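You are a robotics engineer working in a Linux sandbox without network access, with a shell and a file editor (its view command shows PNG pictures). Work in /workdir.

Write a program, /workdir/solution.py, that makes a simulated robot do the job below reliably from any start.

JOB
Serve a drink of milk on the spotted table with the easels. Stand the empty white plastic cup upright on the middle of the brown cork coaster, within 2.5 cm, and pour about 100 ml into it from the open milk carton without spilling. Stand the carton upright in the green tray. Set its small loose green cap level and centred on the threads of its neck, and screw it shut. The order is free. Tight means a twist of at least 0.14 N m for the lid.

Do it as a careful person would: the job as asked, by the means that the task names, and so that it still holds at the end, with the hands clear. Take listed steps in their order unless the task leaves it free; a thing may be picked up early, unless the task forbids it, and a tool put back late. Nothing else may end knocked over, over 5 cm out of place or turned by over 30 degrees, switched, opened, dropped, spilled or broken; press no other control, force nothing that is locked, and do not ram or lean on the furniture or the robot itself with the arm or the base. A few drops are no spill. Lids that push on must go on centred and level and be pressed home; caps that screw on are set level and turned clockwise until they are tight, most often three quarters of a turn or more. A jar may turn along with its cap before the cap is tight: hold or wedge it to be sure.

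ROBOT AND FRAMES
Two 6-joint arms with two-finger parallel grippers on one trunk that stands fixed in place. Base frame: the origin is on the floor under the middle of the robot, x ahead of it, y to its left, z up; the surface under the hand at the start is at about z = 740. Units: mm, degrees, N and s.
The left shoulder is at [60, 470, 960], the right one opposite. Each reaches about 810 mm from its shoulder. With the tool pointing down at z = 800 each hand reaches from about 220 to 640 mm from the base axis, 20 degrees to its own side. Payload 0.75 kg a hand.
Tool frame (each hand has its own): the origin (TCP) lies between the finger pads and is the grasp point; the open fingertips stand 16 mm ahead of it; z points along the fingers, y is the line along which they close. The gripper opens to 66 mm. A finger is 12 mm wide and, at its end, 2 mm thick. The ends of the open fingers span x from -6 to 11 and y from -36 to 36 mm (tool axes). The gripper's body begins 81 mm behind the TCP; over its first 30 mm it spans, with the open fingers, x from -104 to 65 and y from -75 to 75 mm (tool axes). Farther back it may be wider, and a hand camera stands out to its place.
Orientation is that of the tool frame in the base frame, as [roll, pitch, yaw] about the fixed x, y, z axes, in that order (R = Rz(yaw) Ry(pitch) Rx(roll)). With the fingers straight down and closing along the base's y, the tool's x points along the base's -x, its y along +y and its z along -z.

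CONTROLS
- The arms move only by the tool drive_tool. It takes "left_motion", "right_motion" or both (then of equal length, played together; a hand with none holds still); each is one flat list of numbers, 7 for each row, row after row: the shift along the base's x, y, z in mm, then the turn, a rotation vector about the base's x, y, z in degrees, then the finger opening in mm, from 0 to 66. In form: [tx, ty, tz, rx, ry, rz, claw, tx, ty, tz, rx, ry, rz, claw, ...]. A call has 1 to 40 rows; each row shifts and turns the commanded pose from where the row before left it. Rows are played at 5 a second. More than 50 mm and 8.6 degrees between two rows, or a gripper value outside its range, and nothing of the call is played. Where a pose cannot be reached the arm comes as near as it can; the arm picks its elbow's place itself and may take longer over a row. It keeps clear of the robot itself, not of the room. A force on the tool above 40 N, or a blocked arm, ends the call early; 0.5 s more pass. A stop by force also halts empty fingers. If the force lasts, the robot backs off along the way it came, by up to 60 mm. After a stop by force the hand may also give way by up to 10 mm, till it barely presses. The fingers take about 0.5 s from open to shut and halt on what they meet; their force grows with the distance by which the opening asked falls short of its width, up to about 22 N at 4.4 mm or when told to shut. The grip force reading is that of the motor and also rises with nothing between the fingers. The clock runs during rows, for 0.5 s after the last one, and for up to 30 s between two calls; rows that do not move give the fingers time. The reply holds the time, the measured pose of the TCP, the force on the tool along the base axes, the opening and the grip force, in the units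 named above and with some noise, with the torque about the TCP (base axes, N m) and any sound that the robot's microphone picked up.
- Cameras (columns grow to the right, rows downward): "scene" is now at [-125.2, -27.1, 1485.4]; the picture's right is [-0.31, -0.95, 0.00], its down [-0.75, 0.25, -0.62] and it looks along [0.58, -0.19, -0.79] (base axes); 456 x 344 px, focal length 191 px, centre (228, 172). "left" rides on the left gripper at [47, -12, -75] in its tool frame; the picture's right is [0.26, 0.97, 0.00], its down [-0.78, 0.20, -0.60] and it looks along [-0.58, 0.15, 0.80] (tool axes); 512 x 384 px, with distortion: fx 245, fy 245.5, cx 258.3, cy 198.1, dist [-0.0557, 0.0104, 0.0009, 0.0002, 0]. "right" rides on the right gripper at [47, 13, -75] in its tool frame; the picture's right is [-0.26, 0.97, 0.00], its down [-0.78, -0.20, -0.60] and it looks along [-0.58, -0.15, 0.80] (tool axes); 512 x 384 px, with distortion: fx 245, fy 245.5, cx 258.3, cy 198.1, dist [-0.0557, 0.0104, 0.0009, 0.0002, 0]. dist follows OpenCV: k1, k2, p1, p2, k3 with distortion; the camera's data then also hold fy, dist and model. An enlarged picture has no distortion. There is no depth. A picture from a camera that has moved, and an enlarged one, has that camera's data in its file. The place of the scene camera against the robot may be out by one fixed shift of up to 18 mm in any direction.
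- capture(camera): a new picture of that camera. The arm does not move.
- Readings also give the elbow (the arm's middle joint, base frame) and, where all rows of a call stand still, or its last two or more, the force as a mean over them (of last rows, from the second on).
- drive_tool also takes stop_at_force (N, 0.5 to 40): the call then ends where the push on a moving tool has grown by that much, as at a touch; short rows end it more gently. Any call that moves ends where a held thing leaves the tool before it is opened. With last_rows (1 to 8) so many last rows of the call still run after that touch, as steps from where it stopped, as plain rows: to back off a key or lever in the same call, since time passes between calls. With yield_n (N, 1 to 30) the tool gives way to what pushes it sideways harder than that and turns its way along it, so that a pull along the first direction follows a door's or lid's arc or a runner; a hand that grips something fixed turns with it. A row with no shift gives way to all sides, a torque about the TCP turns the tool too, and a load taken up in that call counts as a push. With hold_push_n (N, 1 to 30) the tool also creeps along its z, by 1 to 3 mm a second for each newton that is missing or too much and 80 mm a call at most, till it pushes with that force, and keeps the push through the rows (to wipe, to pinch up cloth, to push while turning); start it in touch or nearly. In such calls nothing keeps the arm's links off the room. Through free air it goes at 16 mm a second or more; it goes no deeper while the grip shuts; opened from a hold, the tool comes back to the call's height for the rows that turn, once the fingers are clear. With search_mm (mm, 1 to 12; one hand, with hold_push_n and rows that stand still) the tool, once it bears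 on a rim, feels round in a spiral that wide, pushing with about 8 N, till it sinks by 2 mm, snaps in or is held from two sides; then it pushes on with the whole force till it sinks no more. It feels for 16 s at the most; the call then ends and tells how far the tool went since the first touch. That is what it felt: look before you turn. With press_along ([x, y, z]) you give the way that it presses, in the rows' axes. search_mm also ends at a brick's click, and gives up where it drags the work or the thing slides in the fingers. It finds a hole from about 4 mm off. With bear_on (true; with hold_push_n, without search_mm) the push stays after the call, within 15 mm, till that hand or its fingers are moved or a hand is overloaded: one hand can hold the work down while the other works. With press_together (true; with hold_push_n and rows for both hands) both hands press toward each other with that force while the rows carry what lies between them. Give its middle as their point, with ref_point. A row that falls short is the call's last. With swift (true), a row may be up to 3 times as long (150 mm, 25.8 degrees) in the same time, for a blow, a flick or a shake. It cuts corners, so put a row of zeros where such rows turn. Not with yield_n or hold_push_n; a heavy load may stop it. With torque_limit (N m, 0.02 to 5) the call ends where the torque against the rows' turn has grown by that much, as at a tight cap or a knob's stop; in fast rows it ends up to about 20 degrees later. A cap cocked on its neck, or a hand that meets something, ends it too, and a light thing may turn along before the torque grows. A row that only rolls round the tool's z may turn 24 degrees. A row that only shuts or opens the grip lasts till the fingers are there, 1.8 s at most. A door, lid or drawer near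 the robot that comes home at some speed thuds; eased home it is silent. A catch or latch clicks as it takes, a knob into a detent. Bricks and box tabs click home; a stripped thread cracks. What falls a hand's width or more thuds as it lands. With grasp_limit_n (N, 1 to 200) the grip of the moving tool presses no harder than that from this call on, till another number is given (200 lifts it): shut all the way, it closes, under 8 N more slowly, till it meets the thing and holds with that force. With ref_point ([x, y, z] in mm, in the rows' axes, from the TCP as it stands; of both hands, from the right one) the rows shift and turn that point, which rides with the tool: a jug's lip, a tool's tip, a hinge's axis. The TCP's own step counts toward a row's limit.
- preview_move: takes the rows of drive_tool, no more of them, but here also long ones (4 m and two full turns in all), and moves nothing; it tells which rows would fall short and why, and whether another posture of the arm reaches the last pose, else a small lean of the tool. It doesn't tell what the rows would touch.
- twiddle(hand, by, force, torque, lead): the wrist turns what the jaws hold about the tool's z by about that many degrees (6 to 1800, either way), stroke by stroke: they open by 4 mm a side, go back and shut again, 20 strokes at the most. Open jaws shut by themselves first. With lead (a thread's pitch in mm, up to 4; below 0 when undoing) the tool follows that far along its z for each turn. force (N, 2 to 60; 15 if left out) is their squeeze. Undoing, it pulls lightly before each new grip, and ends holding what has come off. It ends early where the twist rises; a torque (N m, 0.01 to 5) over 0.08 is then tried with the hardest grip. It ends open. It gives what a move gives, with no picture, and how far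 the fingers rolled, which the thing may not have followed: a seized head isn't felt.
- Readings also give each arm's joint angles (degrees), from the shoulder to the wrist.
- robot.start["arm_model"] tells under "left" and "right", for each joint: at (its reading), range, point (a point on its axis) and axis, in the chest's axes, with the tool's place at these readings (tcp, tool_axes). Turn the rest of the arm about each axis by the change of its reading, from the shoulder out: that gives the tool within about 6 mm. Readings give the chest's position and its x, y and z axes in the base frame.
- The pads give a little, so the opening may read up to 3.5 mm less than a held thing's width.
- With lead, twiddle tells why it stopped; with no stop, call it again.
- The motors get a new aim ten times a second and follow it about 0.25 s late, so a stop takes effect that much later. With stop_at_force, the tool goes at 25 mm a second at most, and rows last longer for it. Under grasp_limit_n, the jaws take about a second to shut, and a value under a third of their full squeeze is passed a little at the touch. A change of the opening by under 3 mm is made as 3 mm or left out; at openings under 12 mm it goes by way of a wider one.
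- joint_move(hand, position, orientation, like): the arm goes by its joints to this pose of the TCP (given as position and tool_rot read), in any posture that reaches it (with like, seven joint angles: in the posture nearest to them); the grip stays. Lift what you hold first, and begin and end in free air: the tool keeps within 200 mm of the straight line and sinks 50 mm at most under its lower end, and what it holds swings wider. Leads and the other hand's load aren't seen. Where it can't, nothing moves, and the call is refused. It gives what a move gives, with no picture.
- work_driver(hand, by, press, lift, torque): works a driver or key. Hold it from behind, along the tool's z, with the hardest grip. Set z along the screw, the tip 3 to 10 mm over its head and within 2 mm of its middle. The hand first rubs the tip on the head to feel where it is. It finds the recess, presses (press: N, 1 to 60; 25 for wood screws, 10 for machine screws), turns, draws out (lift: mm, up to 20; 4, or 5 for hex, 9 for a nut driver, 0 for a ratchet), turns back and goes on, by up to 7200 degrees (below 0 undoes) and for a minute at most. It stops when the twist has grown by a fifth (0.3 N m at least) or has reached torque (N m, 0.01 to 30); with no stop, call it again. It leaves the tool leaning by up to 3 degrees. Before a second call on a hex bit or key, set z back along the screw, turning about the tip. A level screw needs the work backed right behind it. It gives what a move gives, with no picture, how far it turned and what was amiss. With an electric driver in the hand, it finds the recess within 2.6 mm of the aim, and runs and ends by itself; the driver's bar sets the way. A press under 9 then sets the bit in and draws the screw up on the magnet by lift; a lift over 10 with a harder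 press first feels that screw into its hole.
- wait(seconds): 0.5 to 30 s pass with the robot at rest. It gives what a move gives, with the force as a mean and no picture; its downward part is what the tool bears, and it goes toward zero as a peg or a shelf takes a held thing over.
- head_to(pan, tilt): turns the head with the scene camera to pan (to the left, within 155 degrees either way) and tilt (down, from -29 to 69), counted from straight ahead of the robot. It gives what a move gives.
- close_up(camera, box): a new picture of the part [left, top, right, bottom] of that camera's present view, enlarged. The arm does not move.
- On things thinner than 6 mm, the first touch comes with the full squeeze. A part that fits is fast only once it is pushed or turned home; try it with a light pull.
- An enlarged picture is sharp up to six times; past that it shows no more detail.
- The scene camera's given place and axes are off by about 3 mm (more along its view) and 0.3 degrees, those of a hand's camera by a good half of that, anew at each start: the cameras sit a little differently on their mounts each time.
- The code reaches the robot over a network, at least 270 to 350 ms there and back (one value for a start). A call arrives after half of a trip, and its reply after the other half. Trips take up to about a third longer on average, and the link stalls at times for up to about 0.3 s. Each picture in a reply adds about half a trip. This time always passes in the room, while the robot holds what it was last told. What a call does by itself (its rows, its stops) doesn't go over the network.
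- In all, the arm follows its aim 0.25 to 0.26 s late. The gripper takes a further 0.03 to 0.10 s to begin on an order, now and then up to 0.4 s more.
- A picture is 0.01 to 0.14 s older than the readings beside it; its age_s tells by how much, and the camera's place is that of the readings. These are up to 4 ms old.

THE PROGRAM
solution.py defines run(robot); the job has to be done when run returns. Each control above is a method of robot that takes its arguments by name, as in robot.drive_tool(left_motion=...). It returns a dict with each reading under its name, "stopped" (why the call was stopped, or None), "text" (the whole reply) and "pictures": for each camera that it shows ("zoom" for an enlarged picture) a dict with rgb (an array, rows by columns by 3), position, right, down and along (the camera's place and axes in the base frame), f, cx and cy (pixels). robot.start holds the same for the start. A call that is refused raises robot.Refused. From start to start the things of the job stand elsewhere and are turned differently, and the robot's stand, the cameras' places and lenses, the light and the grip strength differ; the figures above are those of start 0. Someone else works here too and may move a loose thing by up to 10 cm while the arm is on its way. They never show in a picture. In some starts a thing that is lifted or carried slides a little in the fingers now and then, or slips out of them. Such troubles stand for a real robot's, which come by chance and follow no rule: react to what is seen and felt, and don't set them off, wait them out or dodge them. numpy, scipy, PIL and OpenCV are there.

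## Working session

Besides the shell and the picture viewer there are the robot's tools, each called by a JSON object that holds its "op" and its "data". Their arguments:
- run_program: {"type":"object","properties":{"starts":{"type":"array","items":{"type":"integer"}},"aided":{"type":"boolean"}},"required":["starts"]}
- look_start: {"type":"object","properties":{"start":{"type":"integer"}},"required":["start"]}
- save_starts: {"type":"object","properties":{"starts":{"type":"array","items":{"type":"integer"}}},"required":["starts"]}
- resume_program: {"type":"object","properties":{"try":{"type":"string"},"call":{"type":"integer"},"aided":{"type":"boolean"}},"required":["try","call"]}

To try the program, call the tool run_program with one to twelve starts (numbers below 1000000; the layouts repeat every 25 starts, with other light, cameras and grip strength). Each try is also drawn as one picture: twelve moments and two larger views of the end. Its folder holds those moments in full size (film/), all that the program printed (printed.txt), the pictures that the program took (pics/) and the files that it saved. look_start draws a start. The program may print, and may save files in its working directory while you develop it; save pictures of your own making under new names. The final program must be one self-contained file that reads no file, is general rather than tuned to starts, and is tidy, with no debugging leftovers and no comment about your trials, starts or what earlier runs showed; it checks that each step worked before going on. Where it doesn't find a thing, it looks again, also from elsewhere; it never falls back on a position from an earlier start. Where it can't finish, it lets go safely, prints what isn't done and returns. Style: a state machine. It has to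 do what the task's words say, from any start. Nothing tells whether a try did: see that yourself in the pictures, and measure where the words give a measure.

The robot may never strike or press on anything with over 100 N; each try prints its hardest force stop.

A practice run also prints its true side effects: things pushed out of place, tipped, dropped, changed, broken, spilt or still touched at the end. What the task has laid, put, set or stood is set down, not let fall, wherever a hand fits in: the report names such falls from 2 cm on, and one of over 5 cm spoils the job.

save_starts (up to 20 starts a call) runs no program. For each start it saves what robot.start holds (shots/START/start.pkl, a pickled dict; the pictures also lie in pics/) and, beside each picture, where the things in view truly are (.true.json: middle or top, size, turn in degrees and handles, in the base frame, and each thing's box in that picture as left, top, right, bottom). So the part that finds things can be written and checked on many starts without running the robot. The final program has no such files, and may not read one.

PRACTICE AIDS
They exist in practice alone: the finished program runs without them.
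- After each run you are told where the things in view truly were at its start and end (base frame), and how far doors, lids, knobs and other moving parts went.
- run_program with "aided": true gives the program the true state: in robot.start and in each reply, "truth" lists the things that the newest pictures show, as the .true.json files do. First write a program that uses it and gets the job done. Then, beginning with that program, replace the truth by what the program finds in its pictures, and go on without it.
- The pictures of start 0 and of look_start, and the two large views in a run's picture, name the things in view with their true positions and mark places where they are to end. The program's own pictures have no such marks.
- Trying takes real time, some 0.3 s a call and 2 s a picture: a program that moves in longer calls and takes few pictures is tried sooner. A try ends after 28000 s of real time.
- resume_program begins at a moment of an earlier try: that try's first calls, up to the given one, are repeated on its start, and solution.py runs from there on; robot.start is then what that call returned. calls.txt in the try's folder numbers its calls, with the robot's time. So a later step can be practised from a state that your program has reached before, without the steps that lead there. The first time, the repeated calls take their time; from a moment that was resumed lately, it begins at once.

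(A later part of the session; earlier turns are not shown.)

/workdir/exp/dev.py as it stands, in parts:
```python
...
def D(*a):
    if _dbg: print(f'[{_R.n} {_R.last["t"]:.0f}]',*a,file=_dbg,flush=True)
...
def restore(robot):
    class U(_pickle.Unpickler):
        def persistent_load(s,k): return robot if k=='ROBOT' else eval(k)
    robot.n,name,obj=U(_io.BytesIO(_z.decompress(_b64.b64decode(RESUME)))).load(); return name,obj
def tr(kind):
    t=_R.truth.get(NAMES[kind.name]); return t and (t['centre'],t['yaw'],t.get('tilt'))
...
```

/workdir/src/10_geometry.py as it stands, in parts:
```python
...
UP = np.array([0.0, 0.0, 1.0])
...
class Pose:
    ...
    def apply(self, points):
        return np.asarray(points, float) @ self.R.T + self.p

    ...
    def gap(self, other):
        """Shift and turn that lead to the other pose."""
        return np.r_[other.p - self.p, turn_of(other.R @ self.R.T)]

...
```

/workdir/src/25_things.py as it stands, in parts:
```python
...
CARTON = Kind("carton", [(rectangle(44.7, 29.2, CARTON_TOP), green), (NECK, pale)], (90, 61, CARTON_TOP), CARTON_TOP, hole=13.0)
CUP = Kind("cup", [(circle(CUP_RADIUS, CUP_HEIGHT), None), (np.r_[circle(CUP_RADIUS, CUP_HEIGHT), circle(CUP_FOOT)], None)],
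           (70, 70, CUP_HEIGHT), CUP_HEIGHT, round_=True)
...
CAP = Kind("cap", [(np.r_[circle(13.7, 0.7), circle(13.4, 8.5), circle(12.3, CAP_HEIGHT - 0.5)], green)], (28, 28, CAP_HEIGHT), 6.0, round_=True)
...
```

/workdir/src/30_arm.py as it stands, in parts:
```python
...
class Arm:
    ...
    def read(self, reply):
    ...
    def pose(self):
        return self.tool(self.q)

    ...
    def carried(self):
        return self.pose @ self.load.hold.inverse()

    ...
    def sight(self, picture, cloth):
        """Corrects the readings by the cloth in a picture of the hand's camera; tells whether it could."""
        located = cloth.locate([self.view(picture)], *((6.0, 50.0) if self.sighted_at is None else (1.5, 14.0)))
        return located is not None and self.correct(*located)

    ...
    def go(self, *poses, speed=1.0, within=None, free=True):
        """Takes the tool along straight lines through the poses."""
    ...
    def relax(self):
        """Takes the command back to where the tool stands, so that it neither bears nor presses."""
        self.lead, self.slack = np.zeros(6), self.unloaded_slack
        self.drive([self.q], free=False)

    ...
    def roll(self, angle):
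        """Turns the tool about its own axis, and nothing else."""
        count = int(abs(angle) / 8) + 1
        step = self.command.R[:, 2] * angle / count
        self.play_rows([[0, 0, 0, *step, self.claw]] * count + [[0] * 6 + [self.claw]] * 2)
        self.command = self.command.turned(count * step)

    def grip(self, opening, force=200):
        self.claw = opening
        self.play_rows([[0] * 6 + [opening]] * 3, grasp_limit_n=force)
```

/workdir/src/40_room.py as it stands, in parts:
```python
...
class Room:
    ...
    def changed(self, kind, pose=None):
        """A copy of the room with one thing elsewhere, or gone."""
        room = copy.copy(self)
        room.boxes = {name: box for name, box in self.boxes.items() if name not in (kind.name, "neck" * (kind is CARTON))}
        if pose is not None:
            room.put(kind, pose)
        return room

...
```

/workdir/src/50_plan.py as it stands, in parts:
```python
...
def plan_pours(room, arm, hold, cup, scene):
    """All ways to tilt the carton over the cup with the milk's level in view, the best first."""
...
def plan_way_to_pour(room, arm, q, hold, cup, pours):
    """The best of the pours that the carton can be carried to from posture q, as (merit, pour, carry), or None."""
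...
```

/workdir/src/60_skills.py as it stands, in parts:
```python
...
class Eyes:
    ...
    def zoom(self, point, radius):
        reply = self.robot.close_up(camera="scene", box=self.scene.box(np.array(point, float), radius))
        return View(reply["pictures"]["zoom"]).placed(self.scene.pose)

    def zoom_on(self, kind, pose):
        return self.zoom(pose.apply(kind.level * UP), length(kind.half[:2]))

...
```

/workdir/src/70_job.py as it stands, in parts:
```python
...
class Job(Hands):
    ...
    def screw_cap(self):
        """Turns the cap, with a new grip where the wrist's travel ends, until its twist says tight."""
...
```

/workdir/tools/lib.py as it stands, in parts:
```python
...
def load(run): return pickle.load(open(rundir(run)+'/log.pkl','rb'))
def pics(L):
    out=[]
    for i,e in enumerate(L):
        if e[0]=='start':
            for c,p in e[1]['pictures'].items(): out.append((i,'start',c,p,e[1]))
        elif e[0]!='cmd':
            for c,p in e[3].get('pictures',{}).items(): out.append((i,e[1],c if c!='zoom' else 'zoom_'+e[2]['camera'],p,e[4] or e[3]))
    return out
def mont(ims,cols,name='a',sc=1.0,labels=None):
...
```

```bash
cd /workdir; cat exp/dev.py; for f in tools/b.sh tools/r.sh tools/ed.py tools/s.py tools/lib.py tools/cp.py tools/pv.py tools/pe.py tools/pl.py; do echo "=== $f"; cat $f; done; ls runs | tail -12; ls runs/029_start1 | head -40
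```

```text
import pickle as _pickle, time as _time, traceback as _tb, io as _io, base64 as _b64, zlib as _z, sys as _sys
np.set_printoptions(precision=1,suppress=True,linewidth=220)
NAMES=dict(carton='long life milk carton',cup='plastic cup',coaster='cork coaster back',tray='finished work tray',cap='lid')
_dbg=None; _R=None; RESUME=None
def D(*a):
    if _dbg: print(f'[{_R.n} {_R.last["t"]:.0f}]',*a,file=_dbg,flush=True)
class Logged:
    def __init__(s,robot):
        s._r=robot; s.start=robot.start; s.Refused=robot.Refused; s.log=[('start',robot.start)]; s.last=robot.start; s.n=0; s.tag=''; s.truth={}
        s._truth(robot.start)
    def _truth(s,r):
        for t in r.get('truth',[]):
            o=s.truth.get(t['name']); s.truth[t['name']]=t
            if o and t.get('centre') and t['name'] in NAMES.values() and length(np.array(o['centre'])-t['centre'])>4:
                held=[NAMES[a.load.grasp.kind.name] for a in s.job.arms if a.load] if hasattr(s,'job') else []
                if t['name'] not in held: D('   TRUTH MOVED',t['name'],o['centre'],'->',t['centre'],t['yaw'],t.get('tilt'))
    def __getattr__(s,name):
        if name=='job': raise AttributeError
        def call(**k):
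            r=getattr(s._r,name)(**k); s.n+=1; s._truth(r)
            if 'left_position' in r: s.last=r
            s.log.append((name,s.tag,k,r,None if 'left_position' in r else {a:b for a,b in s.last.items() if a!='pictures'}))
            if r.get('stopped'): D('   STOP',r['stopped'])
            for key in r:
                if 'sound' in key or 'heard' in key: D('   SOUND',key,r[key])
            return r
        return call
    def save(s): _pickle.dump(s.log,open('log.pkl','wb'))
def _globals():
    G={id(v):k for k,v in globals().items() if isinstance(v,(type,Shape))}
    for k in ('TOP_GRASPS','SIDE_GRASPS','RIM_GRASPS','CAP_GRASPS'):
        for i,g in enumerate(globals()[k]): G[id(g)]=f'{k}[{i}]'
    return G
def checkpoint(robot,name,obj):
    G=_globals()
    class P(_pickle.Pickler):
        def persistent_id(s,o): return 'ROBOT' if o is robot else G.get(id(o))
    P(open(f'cp_{robot.n}_{name}.pkl','wb')).dump((robot.n,name,obj))
def restore(robot):
    class U(_pickle.Unpickler):
        def persistent_load(s,k): return robot if k=='ROBOT' else eval(k)
    robot.n,name,obj=U(_io.BytesIO(_z.decompress(_b64.b64decode(RESUME)))).load(); return name,obj
def tr(kind):
    t=_R.truth.get(NAMES[kind.name]); return t and (t['centre'],t['yaw'],t.get('tilt'))
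def _patch():
    import functools
    def wrap_(cls,name,after=None,before=None):
        f=getattr(cls,name)
        @functools.wraps(f)
        def g(*a,**k):
            b=before and before(*a,**k); r=f(*a,**k)
            if after: after(r,b,*a,**k)
            return r
        setattr(cls,name,g)
    G=_globals()
    def st(name):
        def before(job):
            _R.tag=name; D('==',name,'cpu',round(_time.process_time()))
            if name not in('begin','choose'): checkpoint(_R,name,job)
        wrap_(Job,name,None,before)
    STATES='begin survey recover stage_carton store_carton set_carton take_cup set_cup take_carton pour stand_carton take_cap seat_cap screw_cap let_go wind_up'.split()
    for n in STATES: st(n)
    def fit(r,b,sh,pose,views,*a,**k):
        c=_sys._getframe(2).f_code.co_name
        if c in('search','__init__'): return
        if c=='refit': c=_sys._getframe(3).f_code.co_name
        _R.log.append(('cmd','fit',G.get(id(sh)),(_R.n,c,pose.p,pose.R,r[0].p,r[0].R,[(v.pose.p,v.pose.R) for v in views],r[1],k.get('hiders',()))))
        kind=sh if isinstance(sh,Kind) else CARTON
        D('  fit',G.get(id(sh)),c,f'sh {r[1]:.2f} d',pose.gap(r[0]),'mid',r[0].apply([0,0,(NECK_TOP if kind is CARTON else 2*kind.half[2])/2]),round(r[0].yaw),round(r[0].tilt),'true',tr(kind))
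    wrap_(Shape,'fit',fit)
    wrap_(Kind,'search',lambda r,b,k,*a,**kw:D('  search',k.name,r and (r[0].p,round(r[1],2))))
    wrap_(Arm,'sight',lambda r,b,arm,*a:D('  sight',arm.side,r,b.gap(arm.pose)),lambda arm,*a:arm.pose)
    wrap_(Arm,'go',lambda r,b,arm,*p,**k:D('  go',arm.side[0],p[-1].p,'gap',arm.pose.gap(p[-1]),'calls',_R.n-b,'open',arm.opening,'F',np.array(_R.last[arm.side+'_ft_force'])),lambda *a,**k:_R.n)
    wrap_(Arm,'grip',lambda r,b,arm,*a:D('  grip',arm.side[0],a,arm.opening,_R.last[arm.side+'_grip_force'],'moved',b.gap(arm.pose)[:3]),lambda arm,*a:arm.pose)
    wrap_(Arm,'roll',lambda r,b,arm,a,**k:D('  roll',round(a),'q5',round(arm.read_q[5]),'twist',round(arm.twist,2),'open',arm.opening,arm.pose.p,tr(CAP),tr(CARTON)))
    wrap_(Arm,'relax',lambda r,b,arm:D('  relax',b.gap(arm.pose)),lambda arm:arm.pose)
    wrap_(Arm,'jump',lambda r,b,arm,q:D('  jump',arm.side[0],b,'->',q),lambda arm,q:arm.q)
    wrap_(Hands,'take',None,lambda j,p:D('  pick',p.arm.side,G.get(id(p.grasp)),'yaw',round(p.pose.yaw),'merit',round(p.merit),p.at))
    wrap_(Hands,'carry',None,lambda j,arm,c:D('  carry merit',round(c.merit),'SLIDE'*len(c.slide),[p.p for p in c.slide+c.poses],'q',arm.q,'burden',round(arm.burden(arm.q),1)))
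    wrap_(Hands,'set_down',lambda r,b,j,arm,g:D('  set',arm.carried.p-g.p,tr(arm.load.grasp.kind)))
    wrap_(Job,'fill',lambda r,b,j,p:print(f'pour h{p.heading} s{p.side} m{p.merit:.0f} milk {j.milk:.0f}'),lambda j,p:D('  pour',p))
    def tilt(r,b,j,p,t,**k):
        c=j.right.carried; _R.log.append(('cmd','pour',_R.last['t'],(c.p,c.R,j.at[CUP].p,r))); D('  TILT',round(t,1),round(c.tilt,1),'ml',round(r,1))
    wrap_(Job,'tilt_to',tilt)
    wrap_(Job,'measure_cap',lambda r,b,j:D('  MISS',r,'hold',j.left.load.hold.inverse().p))
    wrap_(Room,'put_easel',lambda r,b,room,*a:(D('  easel',np.array(a)),_R.log.append(('cmd','scene',None,(_R.job.scene.pose.p,_R.job.scene.pose.R)))))
    def tinit(self,*a): Exception.__init__(self,*a); D('!! TROUBLE',*a)
    Trouble.__init__=tinit
    wrap_(Job,'recover',None,None)
    def guard(name):
        f=getattr(Job,name)
        @functools.wraps(f)
        def g(*a,**k):
            try: return f(*a,**k)
            except (ValueError,LookupError): D('!! TROUBLE BUG',_tb.format_exc()); raise
        setattr(Job,name,g)
    for n in STATES+['choose']: guard(n)
    wrap_(Eyes,'in_sight',lambda r,b,j,k:r<0.95 and D('  in_sight',k.name,round(r,2)))
def main(robot):
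    if RESUME:
        name,job=restore(robot); robot.job=job; job.begin,b=getattr(job,name),job.begin; job.work()
    else: robot.job=Job(robot); robot.job.work()
def run(robot):
    global _dbg,_R
    _R=robot=Logged(robot); _dbg=open('debug.txt','w'); _patch()
    try: main(robot)
    finally: robot.save(); print('calls',robot.n,'t',robot.last['t'],'cpu',round(_time.process_time()))
=== tools/b.sh
#!/bin/bash
cd /workdir; cat src/[0-8]*.py exp/dev.py "$@" > solution.py
python -c "
import runpy; d=runpy.run_path('solution.py'); assert 'run' in d and 'main' in d; print('built')"
=== tools/r.sh
#!/bin/bash
# r.sh checkpoint.pkl files... : build with embedded checkpoint
cp=$1; shift; /workdir/tools/b.sh "$@"
python -c "
import zlib,base64; print('RESUME=',base64.b64encode(zlib.compress(open('$cp','rb').read())))" >> /workdir/solution.py
=== tools/ed.py
def sub(p,a,b,n=1):
    p='/workdir/'+p; s=open(p).read(); assert a in s,(p,a); assert n==0 or s.count(a)==n,(p,a,s.count(a)); open(p,'w').write(s.replace(a,b))
G,C,T,A,RM,M,P,S,J,DV=['src/10_geometry.py','src/20_cameras.py','src/25_things.py','src/30_arm.py','src/40_room.py','src/45_milk.py','src/50_plan.py','src/60_skills.py','src/70_job.py','exp/dev.py']
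=== tools/s.py
import sys,glob,re
for d in sorted(glob.glob(f'/workdir/runs/{sys.argv[1]}*')):
    try: L=open(d+'/debug.txt').read().replace('np.float64','').splitlines()
    except FileNotFoundError: print(d,'no debug'); continue
    print('##',d.split('/')[-1],' '.join(re.sub(r'_GRASPS','',m.group(1)[0]+m.group(2)) for l in L for m in [re.search(r'pick (\w+) (\S+)',l)] if m))
    sh={}
    for l in L:
        m=re.search(r'fit (\w+) (\w+) sh ([\d.]+)',l)
        if m: sh.setdefault(m.group(1)[:8]+':'+m.group(2)[:4],[]).append(float(m.group(3)))
        if any(k in l for k in('TROUBLE','TRUTH MOVED','SOUND')): print('  ',l[:150])
    if len(sys.argv)>2: print('   min:',' '.join(f'{k}={min(v):.2f}' for k,v in sh.items()))
    T=[(float(m.group(1)),float(m.group(2))) for l in L for m in [re.search(r'TILT \S+ (\S+) ml (\S+)',l)] if m]
    print('   pour',' '.join(f'{t:.0f}:{v:.0f}' for t,v in T if v>0))
    R=[(int(m.group(1)),m.group(2)) for l in L for m in [re.search(r'roll (\S+) q5 \S+ twist (\S+)',l)] if m]
    M=[m.group(1) for l in L for m in [re.search(r'MISS (\[.*?\] hold \[.*?\])',l)] if m]
    print('   cap',M[-1:] ,len(M),'turned',sum(a for a,_ in R if a>0),' '.join(t for a,t in R[-5:]))
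=== tools/lib.py
import glob,pickle,sys,time,json
for _f in sorted(glob.glob('/workdir/src/[0-8]*.py')): exec(compile(open(_f).read(),_f,'exec'))
np.set_printoptions(precision=2,suppress=True,linewidth=200)
def rundir(run): return sorted(glob.glob(f'/workdir/runs/{run}*'))[0]
def load(run): return pickle.load(open(rundir(run)+'/log.pkl','rb'))
def pics(L):
    out=[]
    for i,e in enumerate(L):
        if e[0]=='start':
            for c,p in e[1]['pictures'].items(): out.append((i,'start',c,p,e[1]))
        elif e[0]!='cmd':
            for c,p in e[3].get('pictures',{}).items(): out.append((i,e[1],c if c!='zoom' else 'zoom_'+e[2]['camera'],p,e[4] or e[3]))
    return out
def mont(ims,cols,name='a',sc=1.0,labels=None):
    ims=[cv2.resize(np.clip(i,0,255).astype('u1')[...,::-1] if i.ndim==3 else cv2.cvtColor(np.clip(i,0,255).astype('u1'),cv2.COLOR_GRAY2BGR),None,fx=sc,fy=sc,interpolation=cv2.INTER_AREA if sc<1 else cv2.INTER_CUBIC) for i in ims]
    h=max(i.shape[0] for i in ims);w=max(i.shape[1] for i in ims); rows=(len(ims)+cols-1)//cols
    M=np.zeros((rows*h,cols*w,3),np.uint8)
    for k,i in enumerate(ims):
        i=i.copy()
        if labels: cv2.putText(i,str(labels[k]),(3,14),0,0.5,(0,0,255),1)
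        M[k//cols*h:k//cols*h+i.shape[0],k%cols*w:k%cols*w+i.shape[1]]=i
    cv2.imwrite(f'/workdir/view/{name}.png',M)
=== tools/cp.py
exec(open('/workdir/tools/lib.py').read())
def cpload(path):
    class U(pickle.Unpickler):
        def persistent_load(s,k): return None if k=='ROBOT' else eval(k)
        def find_class(s,m,n): return globals()[n] if n in globals() and not m.startswith(('numpy','scipy')) else super().find_class(m,n)
    return U(open(path,'rb')).load()[2]
=== tools/pv.py
exec(open('/workdir/tools/lib.py').read())
# pv.py run... : frames of the pours
ims=[];lab=[]; N=6
for run in sys.argv[1:]:
    L=load(run); k=[]
    for e in L:
        if e[0]=='close_up': last=e[3]['pictures']['zoom']
        if e[0]=='cmd' and e[1]=='pour': k.append((last['rgb'],e[3][3],Pose(e[3][0],e[3][1]).tilt))
    first=next((i for i,x in enumerate(k) if x[1]>0),len(k)-1)
    k=k[max(first-1,0):]
    for i in [*np.linspace(0,max(len(k)-4,0),N-1).astype(int),-1]: ims.append(k[i][0][70:,110:345]); lab.append(f'{run[9:]} {k[i][2]:.0f}d {k[i][1]:.0f}ml')
mont(ims,N,labels=lab)
=== tools/pe.py
exec(open('/workdir/tools/lib.py').read())
import re
for run in sys.argv[1:]:
    L=load(run); T={}; rows=[]
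    for e in L:
        if e[0] not in('cmd','start'):
            for t in e[3].get('truth',[]): T[t['name']]=t
        if e[0]=='cmd' and e[1]=='pour':
            c=Pose(e[3][0],e[3][1]); t=T['long life milk carton']; off=np.array(T['plastic cup']['centre'])-e[3][2]-41.5*UP
            h=heading_of(c.R[:,2]); d=(np.array(t['centre'])-off-c.apply([0,0,101.5]))@about_z(h)
            rows.append(f"{c.tilt:.0f}/{t['tilt']} {d.round().astype(int)}")
    print(run,[l for l in open(rundir(run)+'/printed.txt') if l.startswith('pour')][:1],'off',off.round(),*[rows[i] for i in np.linspace(0,len(rows)-3,7).astype(int)],sep=' | ')
=== tools/pl.py
exec(open('/workdir/tools/lib.py').read())
sys.path.insert(0,'/workdir/tools'); from truth import truth,start
NAMES=dict(carton='long life milk carton',cup='plastic cup',coaster='cork coaster back',tray='finished work tray',cap='lid')
class Rb: pass
L0=load('015'); SC=View([p for p in pics(L0) if p[2]=='scene'][1][3])
def setup(s):
    r=Rb(); r.start=start(s); T=truth(s); L,R=Arm(r,'left'),Arm(r,'right'); at={}
    for k in (CARTON,CUP,TRAY,COASTER,CAP):
        t=T[NAMES[k.name]]; at[k]=standing(*t['centre'][:2],740,t['yaw']+90*(k is TRAY))
    room=Room(np.zeros(3))
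    for k in at: room.put(k,at[k])
    d=at[CAP].p[:2]-[300,170]; room.put_easel(0,455+d[0],-60+d[1],420+d[1]); room.put_easel(1,425+d[0],-810+d[1],-330+d[1])
    return L,R,room,at
def ds(p): return f'{p.arm.side[0]} g{[G.index(p.grasp) for G in (TOP_GRASPS,SIDE_GRASPS,RIM_GRASPS,CAP_GRASPS) if p.grasp in G][0]} y{p.pose.yaw:.0f} m{p.merit:.0f}'
def gname(g): return [n+str(G.index(g)) for n,G in zip('TSRC',(TOP_GRASPS,SIDE_GRASPS,RIM_GRASPS,CAP_GRASPS)) if g in G][0]
def ds(p): return f'{p.arm.side[0]}{gname(p.grasp)} y{p.pose.yaw:.0f} m{p.merit:.0f} q2={p.at[2]:.0f}'
if __name__=='__main__':
  for s in map(int,sys.argv[1:]) if len(sys.argv)>1 else range(25):
    L,R,room,at=setup(s); t0=time.time(); cup=at[COASTER].at_height(744); txt=''
    def cupmove(): return plan_move(room,plan_picks(room,[R,L],at[CUP],RIM_GRASPS),lambda p:[standing(*cup.p,p.yaw+a) for a in (0,-40,40)])
    for i in range(3):
        m=cupmove(); sv=plan_serving(room,R,[at[CARTON]],cup,SC)
        txt+=f' [cup {m and (round(m[0]),ds(m[1]))} serve {sv and (round(sv[0]),ds(sv[1]))}]'
        if m and sv and min(m[0],sv[0])>GOOD-4*i: break
        mv=plan_staging(room,[R,L],at,cup,SC)
        if not mv: txt+=' NO STAGING'; break
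        c=plan_carry(room.changed(CARTON),mv[1].arm,mv[1].at,CARTON,mv[1].grasp.tool,mv[2])
        at[CARTON]=mv[2]; room=room.changed(CARTON,mv[2])
        txt+=f' stage {mv[0]:.0f} {ds(mv[1])} {"SLIDE" if c.slide else ""} -> {(mv[2].p-at[TRAY].p).round()}'
    if sv:
        p=sv[1]; room=room.changed(CUP,cup).changed(CARTON); at[CUP]=cup; hold=p.grasp.tool
        w=plan_way_to_pour(room,R,p.at,hold,cup,plan_pours(room,R,hold,cup,SC)); R.read_q=w[1].ready; R.load=Load(p.grasp,hold,None)
        txt+=f' pour h{w[1].heading} s{w[1].side} {"SLIDE" if w[2].slide else ""}'
        b=best_of(c and (c.merit,c,g) for c,g in ((plan_carry(room,R,R.q,CARTON,hold,g),g) for g in plan_stands(room,[R,L],at)))
        txt+=f' stand {b and (round(b[0]),(b[2].p-at[TRAY].p)[:2].round(),round(b[2].yaw),round(b[1].end[2]))}'
        if b:
            room=room.changed(CARTON,b[2]); o=R.balls(b[1].end,60)
            at[CARTON]=b[2]; m=plan_capping(room,L,at,o); txt+=f' cap {m and round(m[0])}'
    print(s,txt,f'{time.time()-t0:.0f}s',flush=True)
025_start15
026_start8
027_start8
028_start0
028_start15
028_start8
029_start1
029_start12
029_start15
029_start2
029_start3
029_start8
calls.txt
cp_11_stage_carton.pkl
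cp_146_stand_carton.pkl
cp_156_recover.pkl
cp_158_survey.pkl
cp_168_stand_carton.pkl
cp_169_recover.pkl
cp_171_survey.pkl
cp_175_stand_carton.pkl
cp_176_recover.pkl
cp_178_survey.pkl
cp_182_stand_carton.pkl
cp_183_recover.pkl
cp_185_survey.pkl
cp_189_stand_carton.pkl
cp_190_wind_up.pkl
cp_20_set_carton.pkl
cp_29_survey.pkl
cp_36_take_cup.pkl
cp_44_set_cup.pkl
cp_51_survey.pkl
cp_57_take_carton.pkl
cp_70_pour.pkl
debug.txt
film
film.png
log.pkl
pics
printed.txt
solution.py
```

```bash
cd /workdir; cat /tmp/q4.py; cp -r src /tmp/src_bak_1215; python3 tools/s.py 029 | cut -c1-220 | head -120
```

```text
exec(open('/workdir/tools/pl.py').read().split("if __name__")[0])
def spout(cup, pour, tilt):
    R = about_z(pour.heading) @ about_y(tilt) @ about_z(-pour.side)
    lip = LIP_RADIUS * about_z(pour.side)[:, 0] + NECK_TOP * UP
    pose = Pose(cup.p - 7 * about_z(pour.heading)[:, 0] - R @ lip, R)
    points = pose.apply(CARTON_SKIN) - cup.p
    off_rim = np.maximum(length(points[:, :2]) - CUP_RADIUS - 6, 0)
    return pose.shifted(max(np.max(CUP_HEIGHT + 10 - 1.5 * off_rim - points[:, 2]), 75 - points[:, 2].min()) * UP)
for s in range(25):
    L,R,room,at=setup(s); cup=at[COASTER].at_height(744); room=room.changed(CARTON).changed(CUP,cup)
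    wall = far_wall(cup, SC.pose.p, np.array([35.0, 52.0])).reshape(-1, 3); out=[]
    for gi,g in enumerate(SIDE_GRASPS):
        hold=g.tool; load=hold.local(surface(CARTON))
        for side in (90,-90):
          for h in range(0,360,10):
            pour=Pour(0,h,side,None); poses=[spout(cup,pour,t) for t in (68,80,92,108)]
            best=None
            for q in R.postures(poses[0]@hold):
                path=R.line(q,*[p@hold for p in poses[1:]],step=24)
                m=room.merit(R,path,60,load,near=('cup',))
                if m>2:
                    m=min(m,R.reserve(path+path[::-1]))
                    bl=np.any([hidden(SC,wall,[CARTON.corners(p,4)]) for p in poses[1:]],0)
                    top=poses[2].apply(np.linspace(rectangle(45,30,192),np.roll(rectangle(45,30,192),1,0),6).reshape(-1,3)); tb=np.zeros(len(top),bool)
                    for balls in (R.balls(q,60) for q in (path[-1],path[-4])):
                        off=np.cross(balls[:,None,:3]-SC.pose.p,unit(wall-SC.pose.p)); bl|=np.any(length(off)<balls[:,3:]+3,0)
                    if m>7 and bl.mean()<0.45 and (best is None or m>best[0]): best=(m,bl.mean(),poses[2].R[:,2]@unit(SC.pose.p-cup.p))
            if best: out.append(f"g{gi}{'+' if side>0 else '-'}{h}:{best[0]:.0f}"+(f"/{best[1]:.1f}" if best[1]>0.05 else ''))
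    print(s,cup.p[:2],' '.join(out),flush=True)
## 029_start1 rTOP[1] rRIM[0] rSIDE[1]
   [44 109]    TRUTH MOVED plastic cup [508.0, -62.0, 782.0] -> [502.0, -62.0, 782.0] -7.0 1
   [50 126]    TRUTH MOVED plastic cup [394.0, -137.0, 787.0] -> [392.0, -141.0, 786.0] -10.0 0
   [153 310]    TRUTH MOVED finished work tray [390.0, 140.0, 752.0] -> [393.0, 151.0, 752.0] -87.0 0
   [154 317]    TRUTH MOVED finished work tray [393.0, 151.0, 752.0] -> [425.0, 172.0, 752.0] -87.0 0
   [156 326] !! TROUBLE the carton finds nothing to stand on
   [169 342] !! TROUBLE no free way for the carton
   [176 347] !! TROUBLE no free way for the carton
   [183 354] !! TROUBLE no free way for the carton
   [190 360] !! TROUBLE no free way for the carton
   [190 360] !! TROUBLE no free way for the carton
   pour 
   cap [] 0 turned 0 
## 029_start12 lSIDE[2] rRIM[2] rSIDE[1] lCAP[0]
   [36 102]    TRUTH MOVED long life milk carton [403.0, 9.0, 842.0] -> [399.0, 8.0, 842.0] 6.0 0
   [51 131]    TRUTH MOVED plastic cup [596.0, -101.0, 782.0] -> [599.0, -97.0, 784.0] -59.0 7
   pour 100:30 99:36 100:40 101:173 88:59 87:56 101:55 102:70 101:67 103:73 103:78 103:85 103:88 103:97 90:98 89:95
   cap ['[-0.   0.1  5.2] hold [ 0.2 -0.1 16.7]'] 3 turned 264 0.05 0.06 -0.01 0.13 0.25
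## 029_start15 lSIDE[1] rRIM[0] rSIDE[1]
   [47 121]    TRUTH MOVED plastic cup [620.0, -177.0, 782.0] -> [623.0, -172.0, 785.0] 78.0 6
   [171 345] !! TROUBLE the carton stands badly for capping
   [180 349] !! TROUBLE no free way for the carton
   [189 356] !! TROUBLE no free way for the carton
   [198 364] !! TROUBLE no free way for the carton
   [207 372] !! TROUBLE no free way for the carton
   [216 380] !! TROUBLE no free way for the carton
   [216 380] !! TROUBLE no free way for the carton
   pour 100:45 99:40 100:44 101:59 101:59 102:58 103:74 102:91 102:97 102:86 87:86 88:86 101:85 102:88 102:85 103:102 90:94 89:95
   cap [] 0 turned 0 
## 029_start2 rTOP[1] rRIM[0] rSIDE[1] lCAP[0]
   pour 96:8 98:35 96:49 97:55 98:66 98:72 98:80 97:85 98:89 98:93 98:99 84:101 84:101
   cap ['[-0.5  0.3  7.8] hold [-2.5  0.8 23.7]'] 3 turned 480 0.02 0.01 0.05 0.13 0.27
## 029_start3 rTOP[4] rRIM[0] rSIDE[1] lCAP[0]
   [45 98]    TRUTH MOVED plastic cup [519.0, -115.0, 782.0] -> [515.0, -113.0, 783.0] 122.0 1
   [51 114]    TRUTH MOVED plastic cup [402.0, -232.0, 787.0] -> [401.0, -238.0, 786.0] 127.0 0
   [51 114]    TRUTH MOVED cork coaster back [407.0, -234.0, 742.0] -> [407.0, -239.0, 742.0] 172.0 0
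   pour 102:28 101:37 102:38 103:47 104:60 103:64 104:68 105:80 105:86 104:84 105:86 106:93 106:93 106:95 107:98 107:101 93:101 93:99
   cap ['[-0.2  0.6  4.5] hold [ 0.1 -0.  17.2]'] 3 turned 264 0.09 0.11 0.17 -0.02 0.27
## 029_start8 rTOP[1] rRIM[0] rSIDE[1] lCAP[0]
   [46 117]    TRUTH MOVED plastic cup [598.0, -187.0, 782.0] -> [598.0, -182.0, 786.0] 112.0 8
   [54 138]    TRUTH MOVED plastic cup [377.0, -196.0, 789.0] -> [383.0, -195.0, 786.0] 114.0 0
   pour 98:24 97:40 97:45 98:53 99:59 100:73 99:82 98:85 99:88 100:90 100:93 100:99 86:97 86:97
   cap ['[-0.1  0.2  4.5] hold [ 0.3  0.1 17.9]'] 3 turned 264 0.09 0.07 -0.02 0.15 0.29
```

View /workdir/runs/029_start2/film.png

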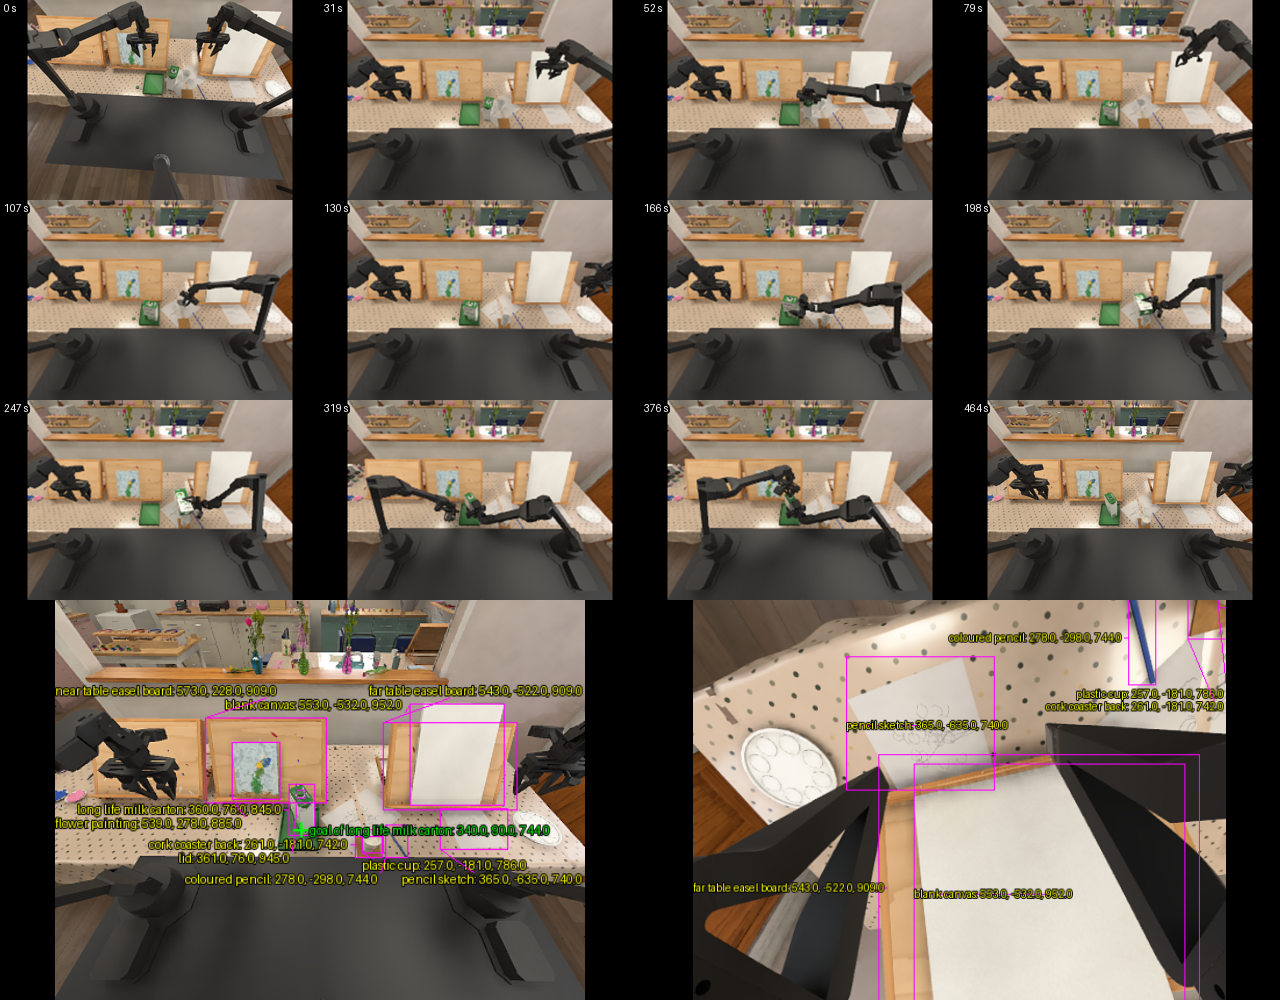

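```bash
cd /workdir; sed -n '/== take_carton/,/== stand_carton/p' runs/029_start1/debug.txt | cut -c1-230 | head -50
```

```text
[57 136] == take_carton cpu 33
[57 136]   pick right SIDE_GRASPS[1] yaw 30 merit 18 [  69.1   38.9  111.6 -129.2   51.9  156.5]
[60 158]   sight right False [ 0.3  0.1  0.3  0.1  0.1 -0. ]
[62 161]   sight right False [ 0.1  0.4  0.4  0.1 -0.  -0. ]
[62 161]   fit CARTON_BODY aim sh 0.75 d [ 2.7 -0.7  1.7 -0.  -0.  -0.5] mid [367.5  -3.8 843.4] 29 0 true ([365.0, -15.0, 842.0], -150.0, 0)
[65 167]   go r [307.2 -37.3 853.7] gap [-0.7  0.4 -1.1 -0.1 -0.1  0.2] calls 3 open 65.9 F [-1.4 -6.4 -1.5]
[66 167]   sight right False [ 0.2  0.5  0.2  0.1  0.  -0. ]
[66 167]   fit CARTON_BODY aim sh 0.75 d [ 0.5 -0.   0.2 -0.  -0.  -0.2] mid [368.   -3.8 843.6] 29 0 true ([365.0, -15.0, 842.0], -150.0, 0)
[67 170]   go r [326.6 -26.7 848.6] gap [-0.  -0.6  0.  -0.1 -0.2 -0. ] calls 1 open 65.9 F [ 1.6  3.7 -1.2]
[68 170]   sight right False [ 0.1  0.5  0.2  0.1 -0.  -0. ]
[68 170]   fit CARTON_BODY aim sh 0.75 d [-0.  -0.   1.7 -0.  -0.  -0.4] mid [368.   -3.9 845.3] 28 0 true ([365.0, -15.0, 842.0], -150.0, 0)
[69 174]   go r [361.8  -7.2 840.6] gap [-0.2 -1.4 -0.3 -0.1  0.1 -0.4] calls 1 open 65.9 F [0.6 2.1 0.8]
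[70 176]   grip r (0, 200) 60.3 28.3 moved [ 0.2 -0.4 -0.2]
[70 176] == pour cpu 44
[70 176]   carry merit 21  [array([362.2,  -6.2, 945.1]), array([ 287.9, -112.8,  948.7]), array([ 353.5, -225. ,  952.2])] q [  68.9   38.6  111.  -128.1   51.6  155.4] burden 10.6
[72 183]   go r [362.2  -6.2 945.1] gap [0.4 1.4 2.6 0.5 0.1 0.2] calls 2 open 60.1 F [ 2.8  8.9 -9.1]
[73 190]   go r [ 353.5 -225.   952.2] gap [ 1.4  1.7 -1.2 -0.3  0.2  0.7] calls 1 open 59.8 F [ 1.6  0.6 -7.7]
[74 194]   go r [ 353.5 -225.   870.2] gap [ -8.2 -14.9 -31.1  -2.8   4.1  -3.1] calls 1 open 59.8 F [-0.9  3.3 16.7]
[75 194]   fit CARTON follow_load sh 0.00 d [0. 0. 0. 0. 0. 0.] mid [ 367.2 -204.7  900.5] 28 51 true ([362.0, -265.0, 847.0], -139.0, 36)
[75 194]   fit CARTON follow_load sh 0.00 d [0. 0. 0. 0. 0. 0.] mid [ 367.2 -204.7  894.5] 28 51 true ([362.0, -265.0, 847.0], -139.0, 36)
[75 194]   fit CARTON follow_load sh 0.00 d [0. 0. 0. 0. 0. 0.] mid [ 367.2 -204.7  888.5] 28 51 true ([362.0, -265.0, 847.0], -139.0, 36)
[75 194]   fit CARTON follow_load sh 0.00 d [0. 0. 0. 0. 0. 0.] mid [ 367.2 -204.7  880.5] 28 51 true ([362.0, -265.0, 847.0], -139.0, 36)
[75 194]   TILT 55.0 51.1 ml 0.0
[76 194]   fit CUP confirm sh 0.89 d [-0.1  0.  -0.  -0.   0.   2.2] mid [ 392.2 -129.2  785.5] 125 0 true ([392.0, -140.0, 786.0], -10.0, 0)
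[76 194]   pour Pour(merit=np.float64(22.25609756097561), heading=70, side=30, ready=array([ 48.9,   4.6, 131.2, -48.9,  28.2,  33. ]))
[77 198]   go r [ 350.6 -232.7  871.1] gap [ 6.6  8.6 19.1  2.8 -2.5  0.2] calls 1 open 60.7 F [ 1.9  4.4 -2. ]
[78 198]   fit CARTON follow_load sh 0.00 d [0. 0. 0. 0. 0. 0.] mid [ 349.5 -236.9  848.7] 11 71 true ([331.0, -308.0, 827.0], -155.0, 64)
[78 198]   fit CARTON follow_load sh 0.00 d [0. 0. 0. 0. 0. 0.] mid [ 349.5 -236.9  842.7] 11 71 true ([331.0, -308.0, 827.0], -155.0, 64)
[78 198]   fit CARTON follow_load sh 0.00 d [0. 0. 0. 0. 0. 0.] mid [ 349.5 -236.9  836.7] 11 71 true ([331.0, -308.0, 827.0], -155.0, 64)
[78 198]   fit CARTON follow_load sh 0.00 d [0. 0. 0. 0. 0. 0.] mid [ 349.5 -236.9  828.7] 11 71 true ([331.0, -308.0, 827.0], -155.0, 64)
[78 198]   TILT 67.0 70.5 ml 0.0
[79 202]   go r [ 349.6 -235.5  879. ] gap [ 4.7  5.4  5.4  0.1 -1.1  1.7] calls 1 open 60.1 F [-1.2 -2.1 -5.8]
[80 202]   fit CARTON follow_load sh 0.00 d [0. 0. 0. 0. 0. 0.] mid [ 350.4 -236.9  869.8] 2 76 true ([337.0, -307.0, 838.0], -146.0, 53)
[80 202]   fit CARTON follow_load sh 0.00 d [0. 0. 0. 0. 0. 0.] mid [ 350.4 -236.9  863.8] 2 76 true ([337.0, -307.0, 838.0], -146.0, 53)
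[80 202]   fit CARTON follow_load sh 0.00 d [0. 0. 0. 0. 0. 0.] mid [ 350.4 -236.9  857.8] 2 76 true ([337.0, -307.0, 838.0], -146.0, 53)
[80 202]   fit CARTON follow_load sh 0.00 d [0. 0. 0. 0. 0. 0.] mid [ 350.4 -236.9  849.8] 2 76 true ([337.0, -307.0, 838.0], -146.0, 53)
[80 202]   TILT 75.0 75.5 ml 0.0
[81 205]   go r [ 349.5 -235.7  880.6] gap [ 1.6  2.4  1.1 -0.  -0.1  0.9] calls 1 open 59.8 F [-2.2 -1.8 -5.3]
[82 205]   fit CARTON follow_load sh 0.00 d [0. 0. 0. 0. 0. 0.] mid [ 353.4 -234.1  875.6] 2 76 true ([344.0, -303.0, 841.0], -142.0, 49)
[82 205]   fit CARTON follow_load sh 0.00 d [0. 0. 0. 0. 0. 0.] mid [ 353.4 -234.1  869.6] 2 76 true ([344.0, -303.0, 841.0], -142.0, 49)
[82 205]   fit CARTON follow_load sh 0.00 d [0. 0. 0. 0. 0. 0.] mid [ 353.4 -234.1  863.6] 2 76 true ([344.0, -303.0, 841.0], -142.0, 49)
[82 205]   fit CARTON follow_load sh 0.00 d [0. 0. 0. 0. 0. 0.] mid [ 353.4 -234.1  855.6] 2 76 true ([344.0, -303.0, 841.0], -142.0, 49)
[82 205]   TILT 76.2 76.2 ml 0.0
[83 207]   go r [ 349.4 -235.9  882.1] gap [ 1.1  0.5  4.   0.5 -0.4  0.1] calls 1 open 59.8 F [ 3.7  5.9 -4.1]
[84 207]   fit CARTON follow_load sh 0.00 d [0. 0. 0. 0. 0. 0.] mid [ 353.7 -232.5  874.1] 0 78 true ([345.0, -302.0, 840.0], -141.0, 50)
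[84 207]   fit CARTON follow_load sh 0.00 d [0. 0. 0. 0. 0. 0.] mid [ 353.7 -232.5  868.1] 0 78 true ([345.0, -302.0, 840.0], -141.0, 50)
[84 207]   fit CARTON follow_load sh 0.00 d [0. 0. 0. 0. 0. 0.] mid [ 353.7 -232.5  862.1] 0 78 true ([345.0, -302.0, 840.0], -141.0, 50)
[84 207]   fit CARTON follow_load sh 0.00 d [0. 0. 0. 0. 0. 0.] mid [ 353.7 -232.5  854.1] 0 78 true ([345.0, -302.0, 840.0], -141.0, 50)
[84 207]   TILT 77.4 78.0 ml 0.0
[85 210]   go r [ 349.4 -236.1  882.3] gap [ 0.9  1.   1.8  0.  -0.3  0.2] calls 1 open 60.1 F [ 0.3  1.3 -6.3]
```

```bash
cd /workdir; cat > exp/e_slip.py <<'EOF'
def main(robot):
    name,job=restore(robot); robot.job=job
    arm, room = job.right, job.room.changed(CARTON)
    cup, hold = job.at[CUP], arm.load.hold
    _,pour,carry = plan_way_to_pour(room, arm, arm.q, hold, cup, plan_pours(room, arm, hold, cup, job.scene))
    def snap():
        job.sight(arm); job.zoom(arm.carried.apply(130*UP),120); D('snap',arm.carried.p,arm.carried.tilt,tr(CARTON))
    snap()
    arm.go(carry.poses[0], speed=0.4, within=5)
    snap()
EOF
tools/r.sh runs/029_start1/cp_70_pour.pkl exp/e_slip.py; grep -n "" runs/029_start1/calls.txt | sed -n 66,76p | cut -c1-150
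```

```text
built
66:66 167.3 s capture
67:67 170.5 s drive_tool
68:68 170.8 s capture
69:69 174.4 s drive_tool
70:70 176.1 s drive_tool
71:71 181.5 s drive_tool
72:72 183.3 s drive_tool
73:73 189.7 s drive_tool
74:74 193.5 s drive_tool
75:75 193.8 s close_up
76:76 194.4 s close_up
```

{"op": "resume_program", "data": {"try": "029_start1", "call": 70, "aided": true}}

```text
start 1: the program ran to its end; ended at 185 s after 6 calls; force stops 0; side effects: long life carton is still touched; picture: runs/030_start1/film.png
truly, at the start (base frame, mm): plastic cup middle [508.0, -62.0, 782.0], turned -14.0 degrees; cork coaster back middle [399.0, -140.0, 742.0], turned -123.0 degrees; long life milk carton middle [326.0, -18.0, 842.0], turned -125.0 degrees; finished tray top [390.0, 140.0, 744.0], turned -90.0 degrees; near table easel board middle [623.0, 278.0, 909.0], turned to 56.2 degrees (shut 20.0, open 80.0); flower painting middle [589.0, 328.0, 885.0], turned -90.0 degrees; lid middle [350.0, 270.0, 745.0], turned -180.0 degrees; finished work tray middle [390.0, 140.0, 752.0], turned -90.0 degrees; coloured pencil middle [328.0, -249.0, 744.0], turned -160.0 degrees; pencil sketch middle [455.0, -125.0, 740.0], its own corners [[446.0, 57.0, 740.0], [281.0, -73.0, 740.0], [464.0, -307.0, 741.0], [629.0, -177.0, 740.0]], 100% lying open
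truly, at the end (base frame, mm): plastic cup middle [392.0, -140.0, 786.0], turned -10.0 degrees; cork coaster back middle [400.0, -138.0, 742.0], turned -124.0 degrees; long life milk carton middle [361.0, -18.0, 902.0], turned -150.0 degrees; finished tray top [390.0, 140.0, 744.0], turned -90.0 degrees; pencil sketch middle [455.0, -125.0, 740.0], its own corners [[446.0, 57.0, 740.0], [281.0, -73.0, 740.0], [464.0, -307.0, 741.0], [629.0, -177.0, 740.0]], 100% lying open; finished work tray middle [390.0, 140.0, 752.0], turned -90.0 degrees; lid middle [350.0, 270.0, 745.0], turned -180.0 degrees; near table easel board middle [623.0, 278.0, 909.0], turned to 56.2 degrees (shut 20.0, open 80.0); flower painting middle [589.0, 328.0, 885.0], turned -90.0 degrees
truly, parts that move: near table easel board turns from 20 (shut) to 80 (open) degrees: 56.2 at the start, 56.2 to 56.2 on the way, 56.2 at the end; far table easel board turns from 20 (shut) to 80 (open) degrees: 56.2 at the start, 56.2 to 56.2 on the way, 56.2 at the end
calls 76 t 183.7 cpu 2
```

```bash
cd /workdir; cat runs/030_start1/debug.txt; cat > /tmp/a.py <<'EOF'
exec(open('/workdir/tools/lib.py').read())
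P=pics(load('030'))[-4:]
mont([p[3]['rgb'] for p in P],2,labels=[p[2] for p in P])
EOF
python /tmp/a.py
```

```text
[72 176] snap [368.2  -3.2 743.9] 0.13640425572482007 ([365.0, -15.0, 842.0], -150.0, 0)
[74 184]   go r [362.2  -6.2 945.1] gap [ 1.7  0.1  3.7  0.3 -0.6 -0.1] calls 2 open 60.1 F [ 3.   9.  -8.6]
[76 184] snap [365.   -4.  844.5] 0.6629371234230609 ([361.0, -18.0, 902.0], -150.0, 1)
```

View /workdir/view/a.png

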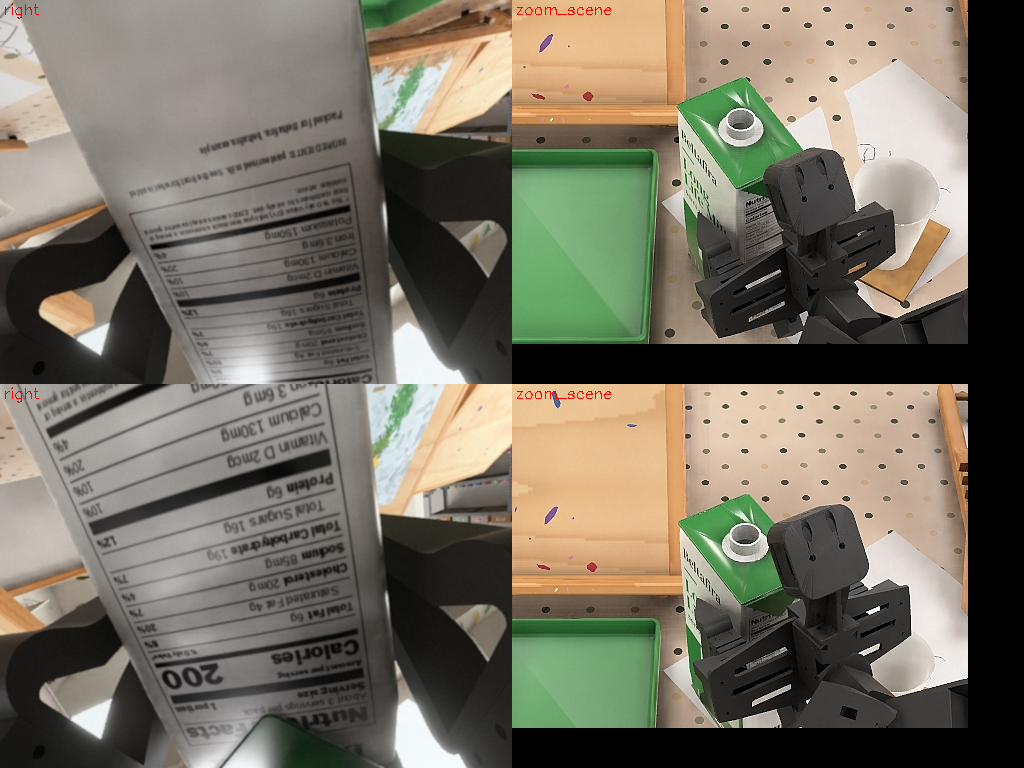

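```bash
cd /workdir; cat > /tmp/a.py <<'EOF'
exec(open('/workdir/tools/lib.py').read())
ims=[];lab=[]
for r in ('029_start2','029_start3','029_start8','029_start12','029_start15','029_start1'):
    P=[p for p in pics(load(r if r!='029_start1' else '029_start1')) if p[1]=='take_carton' and p[2]=='right']
    ims.append(P[-1][3]['rgb']); lab.append(r)
mont(ims,3,labels=lab,sc=0.7)
EOF
sed -i 's|sorted(glob.glob(f./workdir/runs/{run}\*.))\[0\]|sorted(glob.glob(f"/workdir/runs/{run}*"))[0]|' tools/lib.py; python /tmp/a.py; ls runs/029_start8/ | grep cp_
cat > exp/e_twist.py <<'EOF'
def main(robot):
    name,job=restore(robot); robot.job=job
    arm=job.left
    job.screw_cap()
    for i in range(22):
        if arm.read_q[5]-arm.chain.low[5]<14:
            arm.relax(); arm.grip(38); arm.roll(-120); arm.grip(0,15)
        arm.roll(5)
        r=robot.wait(seconds=1.5); arm.read(r)
        job.zoom_on(CARTON,job.at[CARTON])
        D('  T',round(arm.twist,3),'lag',round(arm.command.gap(arm.read_pose)[5],2),'yaw',round(arm.pose.yaw,1),tr(CAP),tr(CARTON),r['left_grip_force'])
EOF
```

```text
cp_11_stage_carton.pkl
cp_149_stand_carton.pkl
cp_158_take_cap.pkl
cp_172_seat_cap.pkl
cp_189_screw_cap.pkl
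cp_204_let_go.pkl
cp_210_survey.pkl
cp_217_wind_up.pkl
cp_21_set_carton.pkl
cp_31_survey.pkl
cp_38_take_cup.pkl
cp_46_set_cup.pkl
cp_55_survey.pkl
cp_61_take_carton.pkl
cp_73_pour.pkl
```

View /workdir/view/a.png

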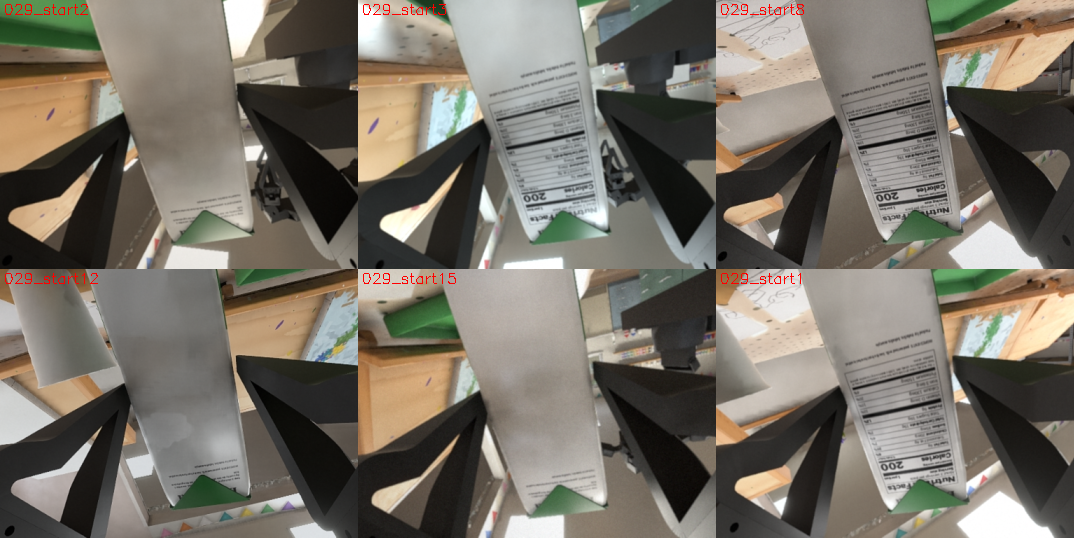

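```bash
cd /workdir; tools/r.sh runs/029_start8/cp_189_screw_cap.pkl exp/e_twist.py
```

```text
built
```

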